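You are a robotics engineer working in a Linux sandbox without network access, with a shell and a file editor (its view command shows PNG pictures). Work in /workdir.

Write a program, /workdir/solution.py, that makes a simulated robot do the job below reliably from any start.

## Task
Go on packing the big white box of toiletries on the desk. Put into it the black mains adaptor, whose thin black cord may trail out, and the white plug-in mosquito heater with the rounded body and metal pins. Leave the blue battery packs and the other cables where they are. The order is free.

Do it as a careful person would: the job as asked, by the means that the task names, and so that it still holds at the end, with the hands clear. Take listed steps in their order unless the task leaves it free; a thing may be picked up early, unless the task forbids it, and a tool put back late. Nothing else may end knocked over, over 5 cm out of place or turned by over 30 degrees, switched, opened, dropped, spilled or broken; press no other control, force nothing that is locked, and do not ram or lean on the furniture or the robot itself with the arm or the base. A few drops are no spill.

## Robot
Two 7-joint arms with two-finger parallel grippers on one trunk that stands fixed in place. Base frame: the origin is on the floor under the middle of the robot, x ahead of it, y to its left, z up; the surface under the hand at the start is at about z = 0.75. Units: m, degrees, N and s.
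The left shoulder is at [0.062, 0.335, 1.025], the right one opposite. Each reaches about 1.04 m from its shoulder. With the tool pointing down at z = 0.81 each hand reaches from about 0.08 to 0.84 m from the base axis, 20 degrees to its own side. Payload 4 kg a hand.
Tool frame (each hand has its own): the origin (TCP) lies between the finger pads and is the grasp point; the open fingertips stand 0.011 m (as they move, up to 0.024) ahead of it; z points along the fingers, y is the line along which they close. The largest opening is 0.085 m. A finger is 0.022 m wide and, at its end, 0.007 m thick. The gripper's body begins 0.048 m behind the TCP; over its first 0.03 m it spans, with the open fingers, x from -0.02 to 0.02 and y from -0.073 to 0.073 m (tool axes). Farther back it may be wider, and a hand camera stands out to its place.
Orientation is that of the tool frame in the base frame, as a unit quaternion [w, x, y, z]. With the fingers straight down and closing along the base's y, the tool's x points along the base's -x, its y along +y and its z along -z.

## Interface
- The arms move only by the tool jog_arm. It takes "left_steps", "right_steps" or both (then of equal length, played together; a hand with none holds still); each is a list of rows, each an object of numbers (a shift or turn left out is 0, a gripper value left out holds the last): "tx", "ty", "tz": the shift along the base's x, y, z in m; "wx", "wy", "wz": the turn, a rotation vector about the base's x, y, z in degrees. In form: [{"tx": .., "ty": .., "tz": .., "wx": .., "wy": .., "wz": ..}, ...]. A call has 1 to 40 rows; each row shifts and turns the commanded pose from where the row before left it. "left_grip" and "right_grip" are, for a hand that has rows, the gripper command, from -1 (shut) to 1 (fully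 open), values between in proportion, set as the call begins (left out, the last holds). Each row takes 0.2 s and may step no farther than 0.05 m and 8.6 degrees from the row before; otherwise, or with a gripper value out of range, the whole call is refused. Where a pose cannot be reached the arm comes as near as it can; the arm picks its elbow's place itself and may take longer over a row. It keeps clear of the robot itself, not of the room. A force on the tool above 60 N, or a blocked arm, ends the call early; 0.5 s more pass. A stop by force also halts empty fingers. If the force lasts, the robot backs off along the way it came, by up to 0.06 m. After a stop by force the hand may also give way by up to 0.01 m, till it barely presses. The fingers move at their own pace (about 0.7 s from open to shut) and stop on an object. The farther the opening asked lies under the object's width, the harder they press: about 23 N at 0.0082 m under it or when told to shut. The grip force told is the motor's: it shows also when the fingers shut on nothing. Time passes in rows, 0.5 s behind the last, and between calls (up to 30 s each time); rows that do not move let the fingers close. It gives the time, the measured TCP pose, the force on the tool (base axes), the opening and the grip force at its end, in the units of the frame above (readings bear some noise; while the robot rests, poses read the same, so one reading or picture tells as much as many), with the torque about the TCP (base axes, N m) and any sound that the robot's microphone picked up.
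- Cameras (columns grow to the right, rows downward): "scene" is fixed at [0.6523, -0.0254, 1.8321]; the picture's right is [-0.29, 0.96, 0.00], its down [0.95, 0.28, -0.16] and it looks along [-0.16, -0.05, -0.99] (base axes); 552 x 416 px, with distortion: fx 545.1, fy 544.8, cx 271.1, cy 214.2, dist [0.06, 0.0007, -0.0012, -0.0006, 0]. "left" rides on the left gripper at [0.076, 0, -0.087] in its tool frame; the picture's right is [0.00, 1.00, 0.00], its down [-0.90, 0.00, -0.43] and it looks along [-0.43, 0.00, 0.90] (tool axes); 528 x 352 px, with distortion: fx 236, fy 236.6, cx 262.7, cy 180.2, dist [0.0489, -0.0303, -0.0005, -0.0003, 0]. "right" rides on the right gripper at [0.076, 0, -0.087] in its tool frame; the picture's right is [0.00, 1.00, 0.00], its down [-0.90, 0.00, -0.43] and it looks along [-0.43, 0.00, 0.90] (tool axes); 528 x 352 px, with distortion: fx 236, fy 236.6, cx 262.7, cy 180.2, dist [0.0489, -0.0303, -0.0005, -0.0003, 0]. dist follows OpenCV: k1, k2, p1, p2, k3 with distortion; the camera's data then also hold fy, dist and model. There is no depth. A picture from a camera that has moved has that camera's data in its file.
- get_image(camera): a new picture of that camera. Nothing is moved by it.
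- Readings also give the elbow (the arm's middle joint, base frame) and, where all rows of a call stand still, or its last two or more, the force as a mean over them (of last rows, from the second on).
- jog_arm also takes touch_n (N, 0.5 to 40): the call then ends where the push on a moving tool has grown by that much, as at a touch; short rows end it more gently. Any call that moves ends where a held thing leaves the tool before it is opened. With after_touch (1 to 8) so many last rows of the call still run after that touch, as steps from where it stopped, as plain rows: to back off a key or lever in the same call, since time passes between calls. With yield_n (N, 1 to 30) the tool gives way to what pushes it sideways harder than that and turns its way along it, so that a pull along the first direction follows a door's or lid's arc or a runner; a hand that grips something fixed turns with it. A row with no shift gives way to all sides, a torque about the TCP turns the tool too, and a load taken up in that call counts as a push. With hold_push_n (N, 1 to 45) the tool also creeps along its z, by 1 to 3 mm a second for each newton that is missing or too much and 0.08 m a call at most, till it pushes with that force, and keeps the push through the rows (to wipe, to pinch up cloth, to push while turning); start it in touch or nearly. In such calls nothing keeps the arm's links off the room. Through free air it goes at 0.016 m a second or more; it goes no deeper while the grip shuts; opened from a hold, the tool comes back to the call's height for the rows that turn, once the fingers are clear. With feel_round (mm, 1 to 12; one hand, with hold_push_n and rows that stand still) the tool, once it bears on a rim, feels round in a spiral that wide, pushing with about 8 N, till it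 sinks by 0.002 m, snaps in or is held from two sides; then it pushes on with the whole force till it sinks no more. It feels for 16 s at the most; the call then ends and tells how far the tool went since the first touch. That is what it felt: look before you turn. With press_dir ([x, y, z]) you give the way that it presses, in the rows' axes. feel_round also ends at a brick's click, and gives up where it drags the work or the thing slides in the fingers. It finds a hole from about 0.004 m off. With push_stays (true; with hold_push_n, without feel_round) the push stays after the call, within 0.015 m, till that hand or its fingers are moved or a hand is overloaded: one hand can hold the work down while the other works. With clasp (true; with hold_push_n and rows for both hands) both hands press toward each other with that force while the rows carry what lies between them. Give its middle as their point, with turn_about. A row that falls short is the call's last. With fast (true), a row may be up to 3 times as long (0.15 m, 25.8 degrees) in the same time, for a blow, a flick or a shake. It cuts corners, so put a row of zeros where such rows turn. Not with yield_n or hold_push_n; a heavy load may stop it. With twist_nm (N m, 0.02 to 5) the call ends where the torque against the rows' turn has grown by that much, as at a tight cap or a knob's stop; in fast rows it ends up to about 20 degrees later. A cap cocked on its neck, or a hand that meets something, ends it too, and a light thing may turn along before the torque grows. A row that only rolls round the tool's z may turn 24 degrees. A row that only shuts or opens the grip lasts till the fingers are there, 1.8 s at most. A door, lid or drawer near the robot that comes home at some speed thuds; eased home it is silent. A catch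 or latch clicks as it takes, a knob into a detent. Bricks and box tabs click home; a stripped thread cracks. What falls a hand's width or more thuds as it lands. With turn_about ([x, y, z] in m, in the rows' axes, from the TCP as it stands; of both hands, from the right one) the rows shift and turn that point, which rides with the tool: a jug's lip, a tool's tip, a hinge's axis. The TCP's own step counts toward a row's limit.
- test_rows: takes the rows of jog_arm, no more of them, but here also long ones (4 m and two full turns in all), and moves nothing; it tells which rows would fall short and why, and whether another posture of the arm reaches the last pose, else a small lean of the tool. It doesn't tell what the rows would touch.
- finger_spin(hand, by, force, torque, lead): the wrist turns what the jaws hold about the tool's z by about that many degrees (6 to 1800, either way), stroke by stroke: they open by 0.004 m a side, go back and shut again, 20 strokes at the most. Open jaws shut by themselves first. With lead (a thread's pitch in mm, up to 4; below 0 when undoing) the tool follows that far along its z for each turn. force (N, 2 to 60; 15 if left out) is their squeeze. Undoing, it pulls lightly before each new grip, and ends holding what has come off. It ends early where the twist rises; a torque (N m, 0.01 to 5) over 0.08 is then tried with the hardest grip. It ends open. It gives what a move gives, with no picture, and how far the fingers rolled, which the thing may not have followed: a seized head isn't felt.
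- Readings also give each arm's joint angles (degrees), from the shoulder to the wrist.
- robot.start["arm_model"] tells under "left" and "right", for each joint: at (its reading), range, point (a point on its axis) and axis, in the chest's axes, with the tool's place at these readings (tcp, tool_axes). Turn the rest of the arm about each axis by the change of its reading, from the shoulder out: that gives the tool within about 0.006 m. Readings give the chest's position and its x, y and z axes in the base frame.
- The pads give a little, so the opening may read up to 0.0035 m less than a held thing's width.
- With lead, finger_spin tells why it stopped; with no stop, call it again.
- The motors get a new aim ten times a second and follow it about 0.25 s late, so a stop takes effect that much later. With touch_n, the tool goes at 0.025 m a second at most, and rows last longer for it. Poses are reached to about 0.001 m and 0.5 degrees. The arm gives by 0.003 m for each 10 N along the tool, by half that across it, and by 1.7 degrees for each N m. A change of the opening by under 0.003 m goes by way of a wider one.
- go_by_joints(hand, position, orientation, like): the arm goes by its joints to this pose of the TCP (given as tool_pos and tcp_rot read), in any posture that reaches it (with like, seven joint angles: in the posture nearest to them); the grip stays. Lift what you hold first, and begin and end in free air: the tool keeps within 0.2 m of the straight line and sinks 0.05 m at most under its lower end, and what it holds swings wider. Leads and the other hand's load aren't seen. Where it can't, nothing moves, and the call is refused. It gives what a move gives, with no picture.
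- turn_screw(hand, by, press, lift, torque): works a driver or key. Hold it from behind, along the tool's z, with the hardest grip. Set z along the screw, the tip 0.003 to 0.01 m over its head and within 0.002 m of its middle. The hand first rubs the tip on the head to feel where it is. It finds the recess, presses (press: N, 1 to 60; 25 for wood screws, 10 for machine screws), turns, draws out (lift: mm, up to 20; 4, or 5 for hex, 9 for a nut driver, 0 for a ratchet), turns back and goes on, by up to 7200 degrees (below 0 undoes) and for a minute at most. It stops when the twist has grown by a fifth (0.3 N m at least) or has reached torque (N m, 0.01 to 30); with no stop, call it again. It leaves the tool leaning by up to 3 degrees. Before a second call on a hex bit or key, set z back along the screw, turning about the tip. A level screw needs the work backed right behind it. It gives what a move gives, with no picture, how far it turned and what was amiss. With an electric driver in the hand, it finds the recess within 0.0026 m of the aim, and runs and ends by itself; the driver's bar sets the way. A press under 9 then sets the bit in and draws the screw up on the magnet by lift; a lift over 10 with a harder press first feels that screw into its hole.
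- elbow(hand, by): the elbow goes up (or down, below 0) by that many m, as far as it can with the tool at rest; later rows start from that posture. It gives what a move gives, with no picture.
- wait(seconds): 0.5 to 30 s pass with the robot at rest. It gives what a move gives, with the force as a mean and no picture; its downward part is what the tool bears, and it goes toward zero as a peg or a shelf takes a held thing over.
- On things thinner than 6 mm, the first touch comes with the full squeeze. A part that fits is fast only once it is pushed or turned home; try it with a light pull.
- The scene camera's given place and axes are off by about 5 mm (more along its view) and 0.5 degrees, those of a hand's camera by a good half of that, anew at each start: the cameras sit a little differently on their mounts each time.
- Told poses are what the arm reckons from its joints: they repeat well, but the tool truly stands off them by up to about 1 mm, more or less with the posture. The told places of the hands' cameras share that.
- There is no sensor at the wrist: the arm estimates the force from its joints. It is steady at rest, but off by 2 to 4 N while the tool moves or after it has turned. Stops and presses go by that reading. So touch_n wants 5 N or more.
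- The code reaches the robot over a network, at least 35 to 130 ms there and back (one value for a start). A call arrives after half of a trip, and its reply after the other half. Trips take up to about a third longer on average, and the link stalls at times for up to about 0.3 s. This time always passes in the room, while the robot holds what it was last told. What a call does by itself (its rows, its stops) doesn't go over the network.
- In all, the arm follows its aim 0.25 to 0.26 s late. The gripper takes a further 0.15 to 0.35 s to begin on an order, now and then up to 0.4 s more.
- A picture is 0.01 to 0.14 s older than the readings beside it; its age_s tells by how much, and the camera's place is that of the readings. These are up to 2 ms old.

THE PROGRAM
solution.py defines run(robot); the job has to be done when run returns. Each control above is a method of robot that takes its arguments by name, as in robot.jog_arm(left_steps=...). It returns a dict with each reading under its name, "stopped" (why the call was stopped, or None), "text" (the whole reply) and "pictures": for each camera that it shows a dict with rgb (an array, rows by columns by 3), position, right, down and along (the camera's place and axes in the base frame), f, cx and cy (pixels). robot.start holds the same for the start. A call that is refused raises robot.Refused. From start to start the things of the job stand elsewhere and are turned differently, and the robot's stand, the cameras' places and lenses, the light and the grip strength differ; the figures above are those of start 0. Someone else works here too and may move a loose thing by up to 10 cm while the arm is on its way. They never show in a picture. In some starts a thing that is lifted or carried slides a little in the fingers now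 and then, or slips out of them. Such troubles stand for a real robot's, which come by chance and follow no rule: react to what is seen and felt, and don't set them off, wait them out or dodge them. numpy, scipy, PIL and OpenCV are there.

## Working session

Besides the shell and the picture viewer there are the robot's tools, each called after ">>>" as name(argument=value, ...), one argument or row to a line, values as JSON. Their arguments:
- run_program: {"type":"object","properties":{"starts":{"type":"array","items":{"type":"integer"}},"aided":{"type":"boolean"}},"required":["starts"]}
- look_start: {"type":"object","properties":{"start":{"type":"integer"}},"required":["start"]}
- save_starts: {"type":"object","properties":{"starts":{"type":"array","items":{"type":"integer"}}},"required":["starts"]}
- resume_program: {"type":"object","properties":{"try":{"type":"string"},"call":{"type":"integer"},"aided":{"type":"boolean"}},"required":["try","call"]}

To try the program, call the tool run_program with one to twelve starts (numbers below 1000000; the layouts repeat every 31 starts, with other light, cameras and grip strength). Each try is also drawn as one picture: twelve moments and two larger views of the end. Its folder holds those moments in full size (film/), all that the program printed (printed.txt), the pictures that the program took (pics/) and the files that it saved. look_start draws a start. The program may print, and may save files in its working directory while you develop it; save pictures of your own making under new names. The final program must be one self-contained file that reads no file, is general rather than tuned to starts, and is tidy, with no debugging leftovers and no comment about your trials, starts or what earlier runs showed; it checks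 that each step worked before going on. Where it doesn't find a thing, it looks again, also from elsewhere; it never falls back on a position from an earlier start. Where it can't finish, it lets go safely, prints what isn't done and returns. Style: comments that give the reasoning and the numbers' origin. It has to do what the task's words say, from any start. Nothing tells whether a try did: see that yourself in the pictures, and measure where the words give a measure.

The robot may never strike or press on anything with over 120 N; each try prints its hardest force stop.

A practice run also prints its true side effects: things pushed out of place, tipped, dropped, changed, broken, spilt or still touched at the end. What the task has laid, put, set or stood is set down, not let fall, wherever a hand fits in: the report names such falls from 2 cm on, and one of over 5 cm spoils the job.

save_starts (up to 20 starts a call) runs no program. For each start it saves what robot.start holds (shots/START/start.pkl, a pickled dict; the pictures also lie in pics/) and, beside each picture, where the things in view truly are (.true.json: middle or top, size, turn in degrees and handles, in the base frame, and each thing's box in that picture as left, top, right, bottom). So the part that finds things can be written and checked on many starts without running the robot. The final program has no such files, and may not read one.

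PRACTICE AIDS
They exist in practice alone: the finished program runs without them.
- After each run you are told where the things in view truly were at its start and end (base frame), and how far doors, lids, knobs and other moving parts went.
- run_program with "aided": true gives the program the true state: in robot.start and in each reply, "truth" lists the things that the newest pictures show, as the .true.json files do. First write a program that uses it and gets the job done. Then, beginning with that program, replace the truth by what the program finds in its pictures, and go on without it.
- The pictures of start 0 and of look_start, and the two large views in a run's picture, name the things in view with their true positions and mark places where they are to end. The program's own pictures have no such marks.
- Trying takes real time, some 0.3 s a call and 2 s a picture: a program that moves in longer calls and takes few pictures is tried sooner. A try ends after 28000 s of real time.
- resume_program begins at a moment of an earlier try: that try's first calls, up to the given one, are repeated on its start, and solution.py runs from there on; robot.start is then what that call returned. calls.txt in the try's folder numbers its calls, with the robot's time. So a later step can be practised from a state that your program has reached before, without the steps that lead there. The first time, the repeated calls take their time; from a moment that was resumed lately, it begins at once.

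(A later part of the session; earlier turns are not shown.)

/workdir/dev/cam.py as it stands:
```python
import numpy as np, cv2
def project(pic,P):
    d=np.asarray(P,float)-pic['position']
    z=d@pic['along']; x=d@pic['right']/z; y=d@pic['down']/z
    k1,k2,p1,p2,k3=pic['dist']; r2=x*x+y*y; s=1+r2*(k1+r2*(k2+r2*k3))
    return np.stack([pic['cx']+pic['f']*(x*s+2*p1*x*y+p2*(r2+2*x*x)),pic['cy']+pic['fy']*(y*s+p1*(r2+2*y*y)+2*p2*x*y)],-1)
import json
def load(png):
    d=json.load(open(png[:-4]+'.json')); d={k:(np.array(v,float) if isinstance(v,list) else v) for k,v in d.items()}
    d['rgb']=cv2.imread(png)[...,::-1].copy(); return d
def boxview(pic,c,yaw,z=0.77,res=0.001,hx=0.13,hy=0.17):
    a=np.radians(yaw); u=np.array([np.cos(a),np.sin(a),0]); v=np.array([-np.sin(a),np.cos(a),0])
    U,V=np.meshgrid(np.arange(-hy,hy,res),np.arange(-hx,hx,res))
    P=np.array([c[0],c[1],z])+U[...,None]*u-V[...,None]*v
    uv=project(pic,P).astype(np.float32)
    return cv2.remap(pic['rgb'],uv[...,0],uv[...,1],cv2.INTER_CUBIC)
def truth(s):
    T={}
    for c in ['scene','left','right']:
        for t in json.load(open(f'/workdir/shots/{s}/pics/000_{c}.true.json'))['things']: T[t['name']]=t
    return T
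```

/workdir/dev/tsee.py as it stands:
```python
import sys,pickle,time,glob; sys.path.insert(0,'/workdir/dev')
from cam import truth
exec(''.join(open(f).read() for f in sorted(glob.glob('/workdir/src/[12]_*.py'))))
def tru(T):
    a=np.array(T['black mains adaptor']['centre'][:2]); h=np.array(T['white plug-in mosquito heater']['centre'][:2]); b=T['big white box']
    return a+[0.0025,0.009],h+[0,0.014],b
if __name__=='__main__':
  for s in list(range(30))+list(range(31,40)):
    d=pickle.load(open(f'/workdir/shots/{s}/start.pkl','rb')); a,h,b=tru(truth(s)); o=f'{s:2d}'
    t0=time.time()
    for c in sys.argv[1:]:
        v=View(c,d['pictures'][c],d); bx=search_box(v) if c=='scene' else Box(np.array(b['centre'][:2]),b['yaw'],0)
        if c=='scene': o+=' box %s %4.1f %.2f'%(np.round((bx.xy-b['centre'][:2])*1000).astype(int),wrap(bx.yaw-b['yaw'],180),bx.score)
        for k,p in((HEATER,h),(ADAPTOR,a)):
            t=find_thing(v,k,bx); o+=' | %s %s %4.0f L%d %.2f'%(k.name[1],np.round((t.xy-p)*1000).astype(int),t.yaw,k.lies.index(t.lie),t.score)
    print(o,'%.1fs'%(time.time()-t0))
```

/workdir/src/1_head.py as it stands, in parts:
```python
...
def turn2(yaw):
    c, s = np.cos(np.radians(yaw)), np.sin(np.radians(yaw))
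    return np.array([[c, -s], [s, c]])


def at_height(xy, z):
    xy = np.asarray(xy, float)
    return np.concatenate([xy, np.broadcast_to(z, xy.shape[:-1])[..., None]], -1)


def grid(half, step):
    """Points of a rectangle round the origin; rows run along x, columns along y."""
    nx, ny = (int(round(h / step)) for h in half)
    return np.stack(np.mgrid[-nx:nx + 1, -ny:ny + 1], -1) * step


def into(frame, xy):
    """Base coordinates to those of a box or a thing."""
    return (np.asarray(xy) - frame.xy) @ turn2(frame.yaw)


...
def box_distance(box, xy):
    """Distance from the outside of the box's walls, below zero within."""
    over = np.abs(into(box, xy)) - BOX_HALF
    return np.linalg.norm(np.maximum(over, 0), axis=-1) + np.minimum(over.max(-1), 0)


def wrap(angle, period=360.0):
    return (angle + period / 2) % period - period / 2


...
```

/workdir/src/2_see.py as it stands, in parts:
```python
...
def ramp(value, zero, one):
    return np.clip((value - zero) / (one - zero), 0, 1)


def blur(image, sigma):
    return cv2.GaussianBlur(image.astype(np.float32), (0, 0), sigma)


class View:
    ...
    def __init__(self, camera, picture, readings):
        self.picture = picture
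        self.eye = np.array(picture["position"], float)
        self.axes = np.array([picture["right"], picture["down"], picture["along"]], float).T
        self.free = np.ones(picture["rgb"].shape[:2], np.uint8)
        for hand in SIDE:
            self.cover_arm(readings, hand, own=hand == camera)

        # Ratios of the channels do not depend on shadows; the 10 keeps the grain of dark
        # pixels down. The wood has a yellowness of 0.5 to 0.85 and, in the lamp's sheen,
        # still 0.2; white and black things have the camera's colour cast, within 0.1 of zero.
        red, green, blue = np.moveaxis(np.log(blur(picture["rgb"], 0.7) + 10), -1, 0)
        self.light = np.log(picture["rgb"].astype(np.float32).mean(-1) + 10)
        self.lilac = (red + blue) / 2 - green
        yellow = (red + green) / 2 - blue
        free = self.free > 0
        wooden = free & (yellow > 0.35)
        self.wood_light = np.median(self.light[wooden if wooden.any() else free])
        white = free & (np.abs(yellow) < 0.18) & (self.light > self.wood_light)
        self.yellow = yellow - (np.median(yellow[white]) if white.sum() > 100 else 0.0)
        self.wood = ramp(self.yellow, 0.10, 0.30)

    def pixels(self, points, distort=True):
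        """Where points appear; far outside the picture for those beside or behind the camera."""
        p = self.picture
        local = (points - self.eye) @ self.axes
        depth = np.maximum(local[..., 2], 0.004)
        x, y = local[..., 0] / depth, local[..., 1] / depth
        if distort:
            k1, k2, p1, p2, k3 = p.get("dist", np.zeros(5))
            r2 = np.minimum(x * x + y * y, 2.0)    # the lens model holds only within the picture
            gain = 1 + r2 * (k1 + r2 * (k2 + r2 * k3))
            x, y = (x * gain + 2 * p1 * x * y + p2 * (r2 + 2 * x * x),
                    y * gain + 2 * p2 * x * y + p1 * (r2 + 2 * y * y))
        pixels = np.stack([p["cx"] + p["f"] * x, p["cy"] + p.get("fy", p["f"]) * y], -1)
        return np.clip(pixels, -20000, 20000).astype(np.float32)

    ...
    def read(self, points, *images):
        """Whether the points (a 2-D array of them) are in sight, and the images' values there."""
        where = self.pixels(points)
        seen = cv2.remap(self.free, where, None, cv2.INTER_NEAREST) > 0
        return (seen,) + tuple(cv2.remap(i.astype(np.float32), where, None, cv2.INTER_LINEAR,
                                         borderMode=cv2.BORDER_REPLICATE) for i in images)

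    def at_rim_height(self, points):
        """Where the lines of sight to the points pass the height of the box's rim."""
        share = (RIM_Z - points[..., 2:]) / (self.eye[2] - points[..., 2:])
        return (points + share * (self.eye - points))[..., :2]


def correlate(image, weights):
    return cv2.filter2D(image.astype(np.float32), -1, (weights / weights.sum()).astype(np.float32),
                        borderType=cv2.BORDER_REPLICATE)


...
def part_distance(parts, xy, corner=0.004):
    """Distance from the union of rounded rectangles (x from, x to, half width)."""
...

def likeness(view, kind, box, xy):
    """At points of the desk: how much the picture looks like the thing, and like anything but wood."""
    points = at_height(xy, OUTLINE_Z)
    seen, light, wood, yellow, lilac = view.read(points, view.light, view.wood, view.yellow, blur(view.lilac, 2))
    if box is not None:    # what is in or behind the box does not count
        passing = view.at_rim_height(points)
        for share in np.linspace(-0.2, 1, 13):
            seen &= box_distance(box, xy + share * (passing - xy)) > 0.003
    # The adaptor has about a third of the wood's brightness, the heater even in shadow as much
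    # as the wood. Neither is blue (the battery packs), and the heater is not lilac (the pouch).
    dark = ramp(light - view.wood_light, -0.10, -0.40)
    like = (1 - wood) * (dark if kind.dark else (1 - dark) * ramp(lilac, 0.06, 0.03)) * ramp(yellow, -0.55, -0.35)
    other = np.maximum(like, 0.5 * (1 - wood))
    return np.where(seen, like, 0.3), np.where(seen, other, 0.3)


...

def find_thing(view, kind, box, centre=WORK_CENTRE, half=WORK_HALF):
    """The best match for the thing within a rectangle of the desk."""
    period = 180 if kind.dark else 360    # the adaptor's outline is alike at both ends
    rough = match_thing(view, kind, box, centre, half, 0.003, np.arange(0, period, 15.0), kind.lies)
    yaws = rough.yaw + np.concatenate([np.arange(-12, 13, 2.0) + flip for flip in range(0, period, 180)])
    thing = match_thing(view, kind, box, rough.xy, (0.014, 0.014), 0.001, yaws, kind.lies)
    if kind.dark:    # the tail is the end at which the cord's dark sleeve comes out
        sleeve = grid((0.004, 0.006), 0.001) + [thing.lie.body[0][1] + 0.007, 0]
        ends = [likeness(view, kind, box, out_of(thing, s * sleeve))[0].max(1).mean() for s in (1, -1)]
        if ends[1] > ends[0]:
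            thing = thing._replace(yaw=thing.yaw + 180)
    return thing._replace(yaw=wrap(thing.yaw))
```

View /workdir/dev/a.png

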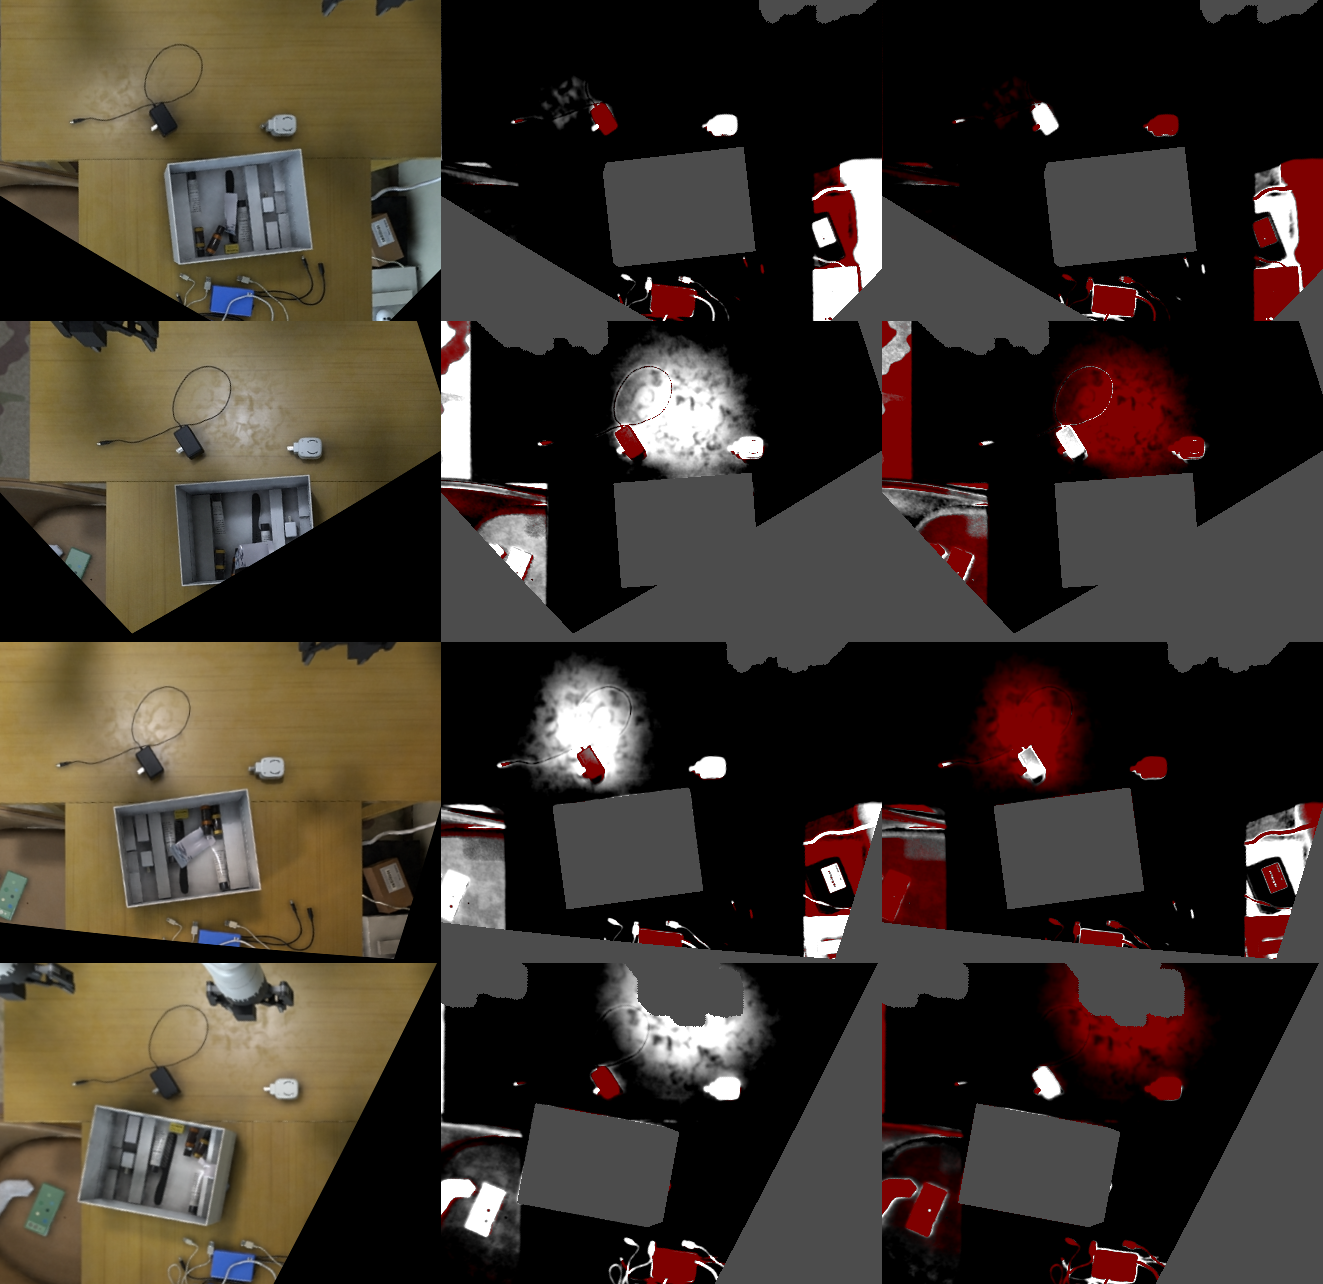

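```bash
cd /workdir; python3 - <<'E'
s=open('src/2_see.py').read()
a=s.index("        yellow = (red + green) / 2 - blue"); b=s.index("    def pixels(")
s=s[:a]+'''        self.yellow = (red + green) / 2 - blue
        self.wood = ramp(self.yellow, 0.12, 0.30)
        wooden = (self.free > 0) & (self.yellow > 0.35)
        self.wood_light = np.median(self.light[wooden] if wooden.any() else self.light)

'''+s[b:]
a=s.index("def likeness("); b=s.index("def find_thing(")
s=s[:a]+'''def desk_map(view, kind, box, centre, half, step):
    """A patch of the desk from above: its points, how much each looks like the thing, and how
    much like anything but the desk. What cannot be seen counts a little for both."""
    xy = grid(half, step) + centre
    points = at_height(xy, OUTLINE_Z)
    seen, light, wood, yellow, lilac = view.read(points, view.light, view.wood, view.yellow, blur(view.lilac, 2))
    if box is not None:    # what is in or behind the box does not count
        passing = view.at_rim_height(points)
        for share in np.linspace(-0.2, 1, 13):
            seen &= box_distance(box, xy + share * (passing - xy)) > 0.003
    # The sheen pales the wood, so a thing's want of yellow is judged against the wood round it.
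    window = np.ones((int(0.065 / step) | 1,) * 2)
    around = cv2.morphologyEx(blur(np.where(seen, yellow, 0.6), 0.002 / step), cv2.MORPH_CLOSE, window)
    neutral = ramp(yellow / np.maximum(around, 0.2), 0.65, 0.35)
    # The adaptor has about a third of the wood's brightness, the heater even in shadow as much
    # as the wood. Neither is blue (the battery packs), and the heater is not lilac (the pouch).
    dark = ramp(light - view.wood_light, -0.10, -0.40)
    like = neutral * ramp(yellow, -0.55, -0.35) * (dark if kind.dark else (1 - dark) * ramp(lilac, 0.08, 0.05))
    other = np.maximum(0.5 * neutral, dark * (1 - wood))
    return xy, np.where(seen, like, 0.3), np.where(seen, np.maximum(like, other), 0.3)


def match_thing(view, kind, box, centre, half, step, yaws, shun=()):
    """Slide the thing's outline over the desk: it has to be filled, with desk all round it."""
    edge = int(round(0.07 / step))
    xy, like, other = desk_map(view, kind, box, centre, np.add(half, edge * step), step)
    around = grid((edge * step,) * 2, step)
    radius = np.linalg.norm(around, axis=-1)
    penalty = 0.5 * correlate(other, (radius > 0.055) & (radius < 0.07))
    for place in shun:
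        penalty += np.linalg.norm(xy - place, axis=-1) < 0.04
    around, best = grid((0.056, 0.056), step), None
    for lie, yaw in product(kind.lies, yaws):
        distance = part_distance(lie.body, around @ turn2(yaw), 0.004 if kind.dark else 0.011)
        score = (correlate(like, ramp(distance, 0, -step) * np.where(distance > -0.007, 1, 0.5))
                 - correlate(other, ramp(distance, 0, step) * ramp(distance, 0.009, 0.007)))
        score = (score - penalty - lie.doubt)[edge:-edge, edge:-edge]
        index = np.unravel_index(np.argmax(score), score.shape)
        if best is None or score[index] > best.score:
            best = Thing(kind, lie, xy[edge:-edge, edge:-edge][index], yaw, float(score[index]))
    return best


def find_thing(view, kind, box, centre, half, shun=()):
    """The best match for the thing within a rectangle of the desk, away from the places to shun."""
    period = 180 if kind.dark else 360    # the adaptor's outline is alike at both ends
    rough = match_thing(view, kind, box, centre, half, 0.003, np.arange(0, period, 15.0), shun)
    yaws = rough.yaw + np.concatenate([np.arange(-12, 13, 2.0) + flip for flip in range(0, period, 180)])
    thing = match_thing(view, kind, box, rough.xy, (0.014, 0.014), 0.001, yaws, shun)
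    if kind.dark:    # the tail is the end at which the cord's dark sleeve comes out
        xy, like, _ = desk_map(view, kind, box, thing.xy, (0.07, 0.07), 0.001)
        x, y = np.moveaxis(into(thing, xy), -1, 0)
        sleeve = (np.abs(np.abs(x) - thing.lie.body[0][1] - 0.008) < 0.004) & (np.abs(y) < 0.006)
        if like[sleeve & (x < 0)].mean() > like[sleeve & (x > 0)].mean():
            thing = thing._replace(yaw=thing.yaw + 180)
    return thing._replace(yaw=wrap(thing.yaw))


'''
open('src/2_see.py','w').write(s)
E
sed -i 's/t=find_thing(v,k,bx);/t=find_thing(v,k,bx,WORK_CENTRE,WORK_HALF); t2=find_thing(v,k,bx,WORK_CENTRE,WORK_HALF,[t.xy]); o+=" (%.2f)"%t2.score;/' dev/tsee.py; python3 dev/tsee.py scene | awk 'NR%2==0 || /L[12]/ || / 0\.[0-6][0-9]( |$)/'
```

```text
 1 box [3 9] -0.1 0.94 (0.46) | o [3 7]  -90 L0 0.82 (0.15) | a [ 4 10] -148 L0 0.89 3.8s
 2 box [  0 -10]  0.6 0.65 (0.46) | o [  0 -12]  -94 L0 0.66 (0.14) | a [ 0 -8] -148 L0 0.75 3.9s
 3 box [5 3]  0.3 0.98 (0.46) | o [4 2]  -90 L0 0.67 (0.13) | a [4 4] -148 L0 0.65 3.9s
 5 box [4 6]  0.2 0.90 (0.48) | o [3 7]  -90 L0 0.73 (0.26) | a [1 7] -148 L0 0.68 4.1s
 7 box [9 0]  0.3 0.97 (0.48) | o [7 0]  -90 L0 0.83 (0.19) | a [6 0]   32 L0 0.90 3.9s
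 9 box [4 7]  0.7 0.92 (0.50) | o [2 7]  -90 L0 0.70 (0.44) | a [3 8] -148 L0 0.65 3.8s
11 box [-4 -4]  0.3 0.87 (0.44) | o [-5 -5]  -90 L0 0.83 (0.35) | a [-5 -3] -148 L0 0.86 3.8s
13 box [-8 -8]  0.1 0.89 (0.49) | o [-12  -7]  -90 L0 0.76 (0.18) | a [-12  -7] -148 L0 0.73 3.9s
14 box [-8  3] -0.2 0.92 (0.31) | o [-10   0]  -90 L0 0.69 (0.16) | a [-10   2] -148 L0 0.71 3.9s
15 box [-10  -1] -0.1 0.74 (0.52) | o [-8 -2]  -90 L0 0.85 (0.18) | a [-10   0] -148 L0 0.87 3.9s
17 box [-1 -4]  0.1 0.88 (0.53) | o [ 3 -8]  -90 L0 0.83 (0.31) | a [0 0] -150 L0 0.77 3.9s
18 box [ -2 -10]  0.8 0.77 (0.62) | o [ -5 -12]  -90 L0 0.72 (0.43) | a [ -7 -11]   32 L0 0.57 3.8s
19 box [ 7 -3] -0.3 0.75 (0.55) | o [ 8 -2]  -90 L0 0.73 (0.18) | a [6 1] -150 L0 0.86 3.9s
20 box [ 7 10] -0.1 0.60 (0.54) | o [9 2]   69 L0 0.58 (0.31) | a [ 7 12] -148 L0 0.79 3.8s
21 box [-3  5] -0.7 0.85 (0.49) | o [-3 10]  -94 L0 0.65 (0.17) | a [-6 10] -148 L0 0.67 3.9s
23 box [ 1 -2]  0.0 0.92 (0.47) | o [ 0 -2]  -88 L0 0.74 (0.40) | a [-1 -2] -148 L0 0.46 3.9s
25 box [3 6]  0.6 0.80 (0.42) | o [1 7]  -90 L0 0.72 (0.38) | a [2 8] -150 L0 0.62 3.8s
26 box [-6 -1]  0.4 0.85 (0.50) | o [-9  2]  -98 L0 0.62 (0.26) | a [-9  2] -148 L0 0.80 3.8s
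27 box [ 8 10]  0.8 0.68 (0.53) | o [ 5 14]  -90 L0 0.69 (0.23) | a [ 6 12] -148 L0 0.88 3.9s
29 box [-4  6] -0.1 0.79 (0.53) | o [-3  4]  -90 L0 0.82 (0.18) | a [-5  8]   32 L0 0.82 3.6s
32 box [3 7] -0.1 0.88 (0.51) | o [2 6]  -90 L0 0.81 (0.38) | a [1 7]   30 L0 0.86 3.8s
34 box [ 1 -5]  0.5 0.89 (0.50) | o [-1 -6]  -90 L0 0.75 (0.35) | a [ 0 -6] -148 L0 0.69 3.9s
36 box [0 6]  0.6 0.77 (0.49) | o [0 6]  -90 L0 0.82 (0.25) | a [0 8] -150 L0 0.89 3.6s
38 box [-2 -7]  0.9 0.88 (0.49) | o [-6 -7]  -94 L0 0.64 (0.29) | a [236 559]  111 L0 0.31 3.7s
```

```bash
cd /workdir; ls; ls src dev runs shots | head -120; cat src/1_head.py
```

```text
dev
pics
runs
shots
solution.py
src
start0
dev:
a.png
b.png
cam.py
lib0.py
s1.png
s2.png
s3.png
sheet.py
showlog.py
stereo0.py
t1.py
t2.py
tsee.py

runs:
003_start0
004_start0
005_start16
005_start2
005_start4
006_start15
006_start16
006_start2
006_start22
006_start25
006_start5

shots:
0
1
10
11
12
13
14
15
16
17
18
19
2
20
21
22
23
24
25
26
27
28
29
3
31
32
33
34
35
36
37
38
39
4
5
6
7
8
9

src:
1_head.py
2_see.py
"""Pack the mosquito heater and the mains adaptor into the big white box.

For each of the two: map what already lies in the box, look closely at the thing, choose a
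grip and a resting place that suit each other, carry it over, lower it until it touches,
let go, and look that it lies there. Lengths are in m, angles in degrees, base frame.
"""
from collections import namedtuple
from itertools import product

import cv2
import numpy as np
from scipy.spatial.transform import Rotation

# ---------------------------------------------------------------- the room and the robot

DESK_Z = 0.75                              # from the task
BOX_HALF = np.array([0.1515, 0.114])       # the box measures 0.303 x 0.228 x 0.125 outside
WALL = 0.003                               # thickness of its card, walls and floor
RIM_Z = DESK_Z + 0.125
FLOOR_Z = DESK_Z + WALL
OUTLINE_Z = DESK_Z + 0.02                  # both things are some 0.03 high, with rounded edges
WORK_CENTRE, WORK_HALF = (0.62, 0.0), (0.40, 0.55)   # as much of the desk as the arms can serve

SIDE = {"left": 1, "right": -1}
FULL_OPENING = 0.085
CAMERA = np.array([0.076, 0.0, -0.087])    # the hand's camera in the tool frame
CAMERA_TILT = 25.0                         # so at this pitch of the hand it looks straight down
WRIST = 0.31                               # from the TCP back to the wrist's middle (arm model)
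REACH = (0.30, 0.72)                       # shoulder to wrist; folded it is 0.25, stretched 0.735

# A way in which a thing can lie. Its frame: origin under the middle of the body, x along it
# toward the tail (the heater's neck, the adaptor's cord). Parts are (x from, x to, half width).
#   body    what the cameras match, the part to be gripped first
#   extras  thin parts that need room as well
#   grip_x  where along x the pads go
#   doubt   taken off the match, so that a rare way of lying has to be seen more clearly
Lie = namedtuple("Lie", "body extras height grip_x doubt")
Kind = namedtuple("Kind", "name dark lies")

HEATER = Kind("mosquito heater", False, (
    Lie([(-0.030, 0.030, 0.025), (0.030, 0.042, 0.012)], [(0.042, 0.058, 0.004)], 0.028, 0.0, 0.0),
    Lie([(-0.030, 0.030, 0.015), (0.030, 0.042, 0.012)], [(0.042, 0.058, 0.008)], 0.051, 0.0, 0.1),
))
# The adaptor's pins stand out of a long side, 0.005 from the middle toward the head. A finger
# is 0.022 wide, so the pads go 0.017 toward the cord: clear of the pins, still on the body.
ADAPTOR = Kind("mains adaptor", True, (
    Lie([(-0.0365, 0.0365, 0.021)], [(-0.009, -0.001, 0.038), (0.0365, 0.050, 0.003)], 0.030, 0.017, 0.0),
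    Lie([(-0.0375, 0.0375, 0.016)], [(0.0365, 0.050, 0.003)], 0.060, 0.0, 0.05),
    Lie([(-0.025, 0.025, 0.018)], [], 0.075, 0.0, 0.15),
))

Thing = namedtuple("Thing", "kind lie xy yaw score")
Box = namedtuple("Box", "xy yaw score")    # yaw: the direction of the long side


def turn2(yaw):
    c, s = np.cos(np.radians(yaw)), np.sin(np.radians(yaw))
    return np.array([[c, -s], [s, c]])


def at_height(xy, z):
    xy = np.asarray(xy, float)
    return np.concatenate([xy, np.broadcast_to(z, xy.shape[:-1])[..., None]], -1)


def grid(half, step):
    """Points of a rectangle round the origin; rows run along x, columns along y."""
    nx, ny = (int(round(h / step)) for h in half)
    return np.stack(np.mgrid[-nx:nx + 1, -ny:ny + 1], -1) * step


def into(frame, xy):
    """Base coordinates to those of a box or a thing."""
    return (np.asarray(xy) - frame.xy) @ turn2(frame.yaw)


def out_of(frame, xy):
    return frame.xy + np.asarray(xy) @ turn2(frame.yaw).T


def box_distance(box, xy):
    """Distance from the outside of the box's walls, below zero within."""
    over = np.abs(into(box, xy)) - BOX_HALF
    return np.linalg.norm(np.maximum(over, 0), axis=-1) + np.minimum(over.max(-1), 0)


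def wrap(angle, period=360.0):
    return (angle + period / 2) % period - period / 2


def tool_axes(yaw, pitch):
    """The tool's axes as columns. At (0, 0) it points down, the camera toward the robot.
    The pitch turns it about the closing line and lifts the camera's side."""
    return Rotation.from_euler("ZY", [yaw, pitch], degrees=True).as_matrix() @ np.diag([-1.0, 1.0, -1.0])


def tip_ahead(opening):
    """The fingertips swing forward as they close, from 0.011 to 0.024 ahead of the TCP."""
    return 0.024 - 0.013 * (opening / FULL_OPENING) ** 2.5


def hand_blocks(opening):
    """The hand as blocks ((x range), (y range), (z range)) in the tool frame, from its
    outline in side views."""
    pad, tip = opening / 2, tip_ahead(opening)
    knuckle, link = pad + 0.034, 0.062 + 0.15 * opening
    blocks = [((-0.020, 0.020), (-0.042, 0.042), (-0.100, -0.052)),      # palm
              ((-0.038, 0.038), (-0.038, 0.038), (-0.220, -0.098)),      # wrist
              ((-0.055, -0.032), (-0.017, 0.017), (-0.123, -0.082))]     # block on its back
    for s in (-1, 1):
        blocks += [((-0.011, 0.011), (s * pad, s * (pad + 0.007)), (tip - 0.040, tip)),
                   ((-0.011, 0.011), (s * pad, s * (pad + 0.014)), (tip - 0.040, tip - 0.007)),
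                   ((-0.020, 0.020), (s * max(pad - 0.012, 0), s * knuckle), (tip - 0.066, tip - 0.040)),
                   ((-0.020, 0.020), (s * 0.010, s * max(knuckle, link)), (tip - 0.106, tip - 0.066))]
    return blocks


CAMERA_BLOCKS = [((0.038, 0.070), (-0.008, 0.008), (-0.128, -0.100)),    # bracket
                 ((0.064, 0.086), (-0.016, 0.016), (-0.117, -0.083)),    # camera
                 ((0.086, 0.099), (-0.016, 0.016), (-0.117, -0.095)),
                 ((0.035, 0.077), (-0.047, 0.047), (-0.172, -0.136))]    # the arm's own sensor head


def block_points(blocks, step):
    """Points on the blocks' faces."""
    found = []
    for block in blocks:
        axes = [np.linspace(a, b, int(abs(b - a) / step) + 2) for a, b in block]
        points = np.stack(np.meshgrid(*axes, indexing="ij"), -1)
        face = np.ones(points.shape[:3], bool)
        face[1:-1, 1:-1, 1:-1] = False
        found.append(points[face])
    return np.concatenate(found)


def tool_pose(readings, hand):
    w, x, y, z = readings[hand + "_tcp_rot"]
    return np.array(readings[hand + "_tool_pos"], float), Rotation.from_quat([x, y, z, w]).as_matrix()
```

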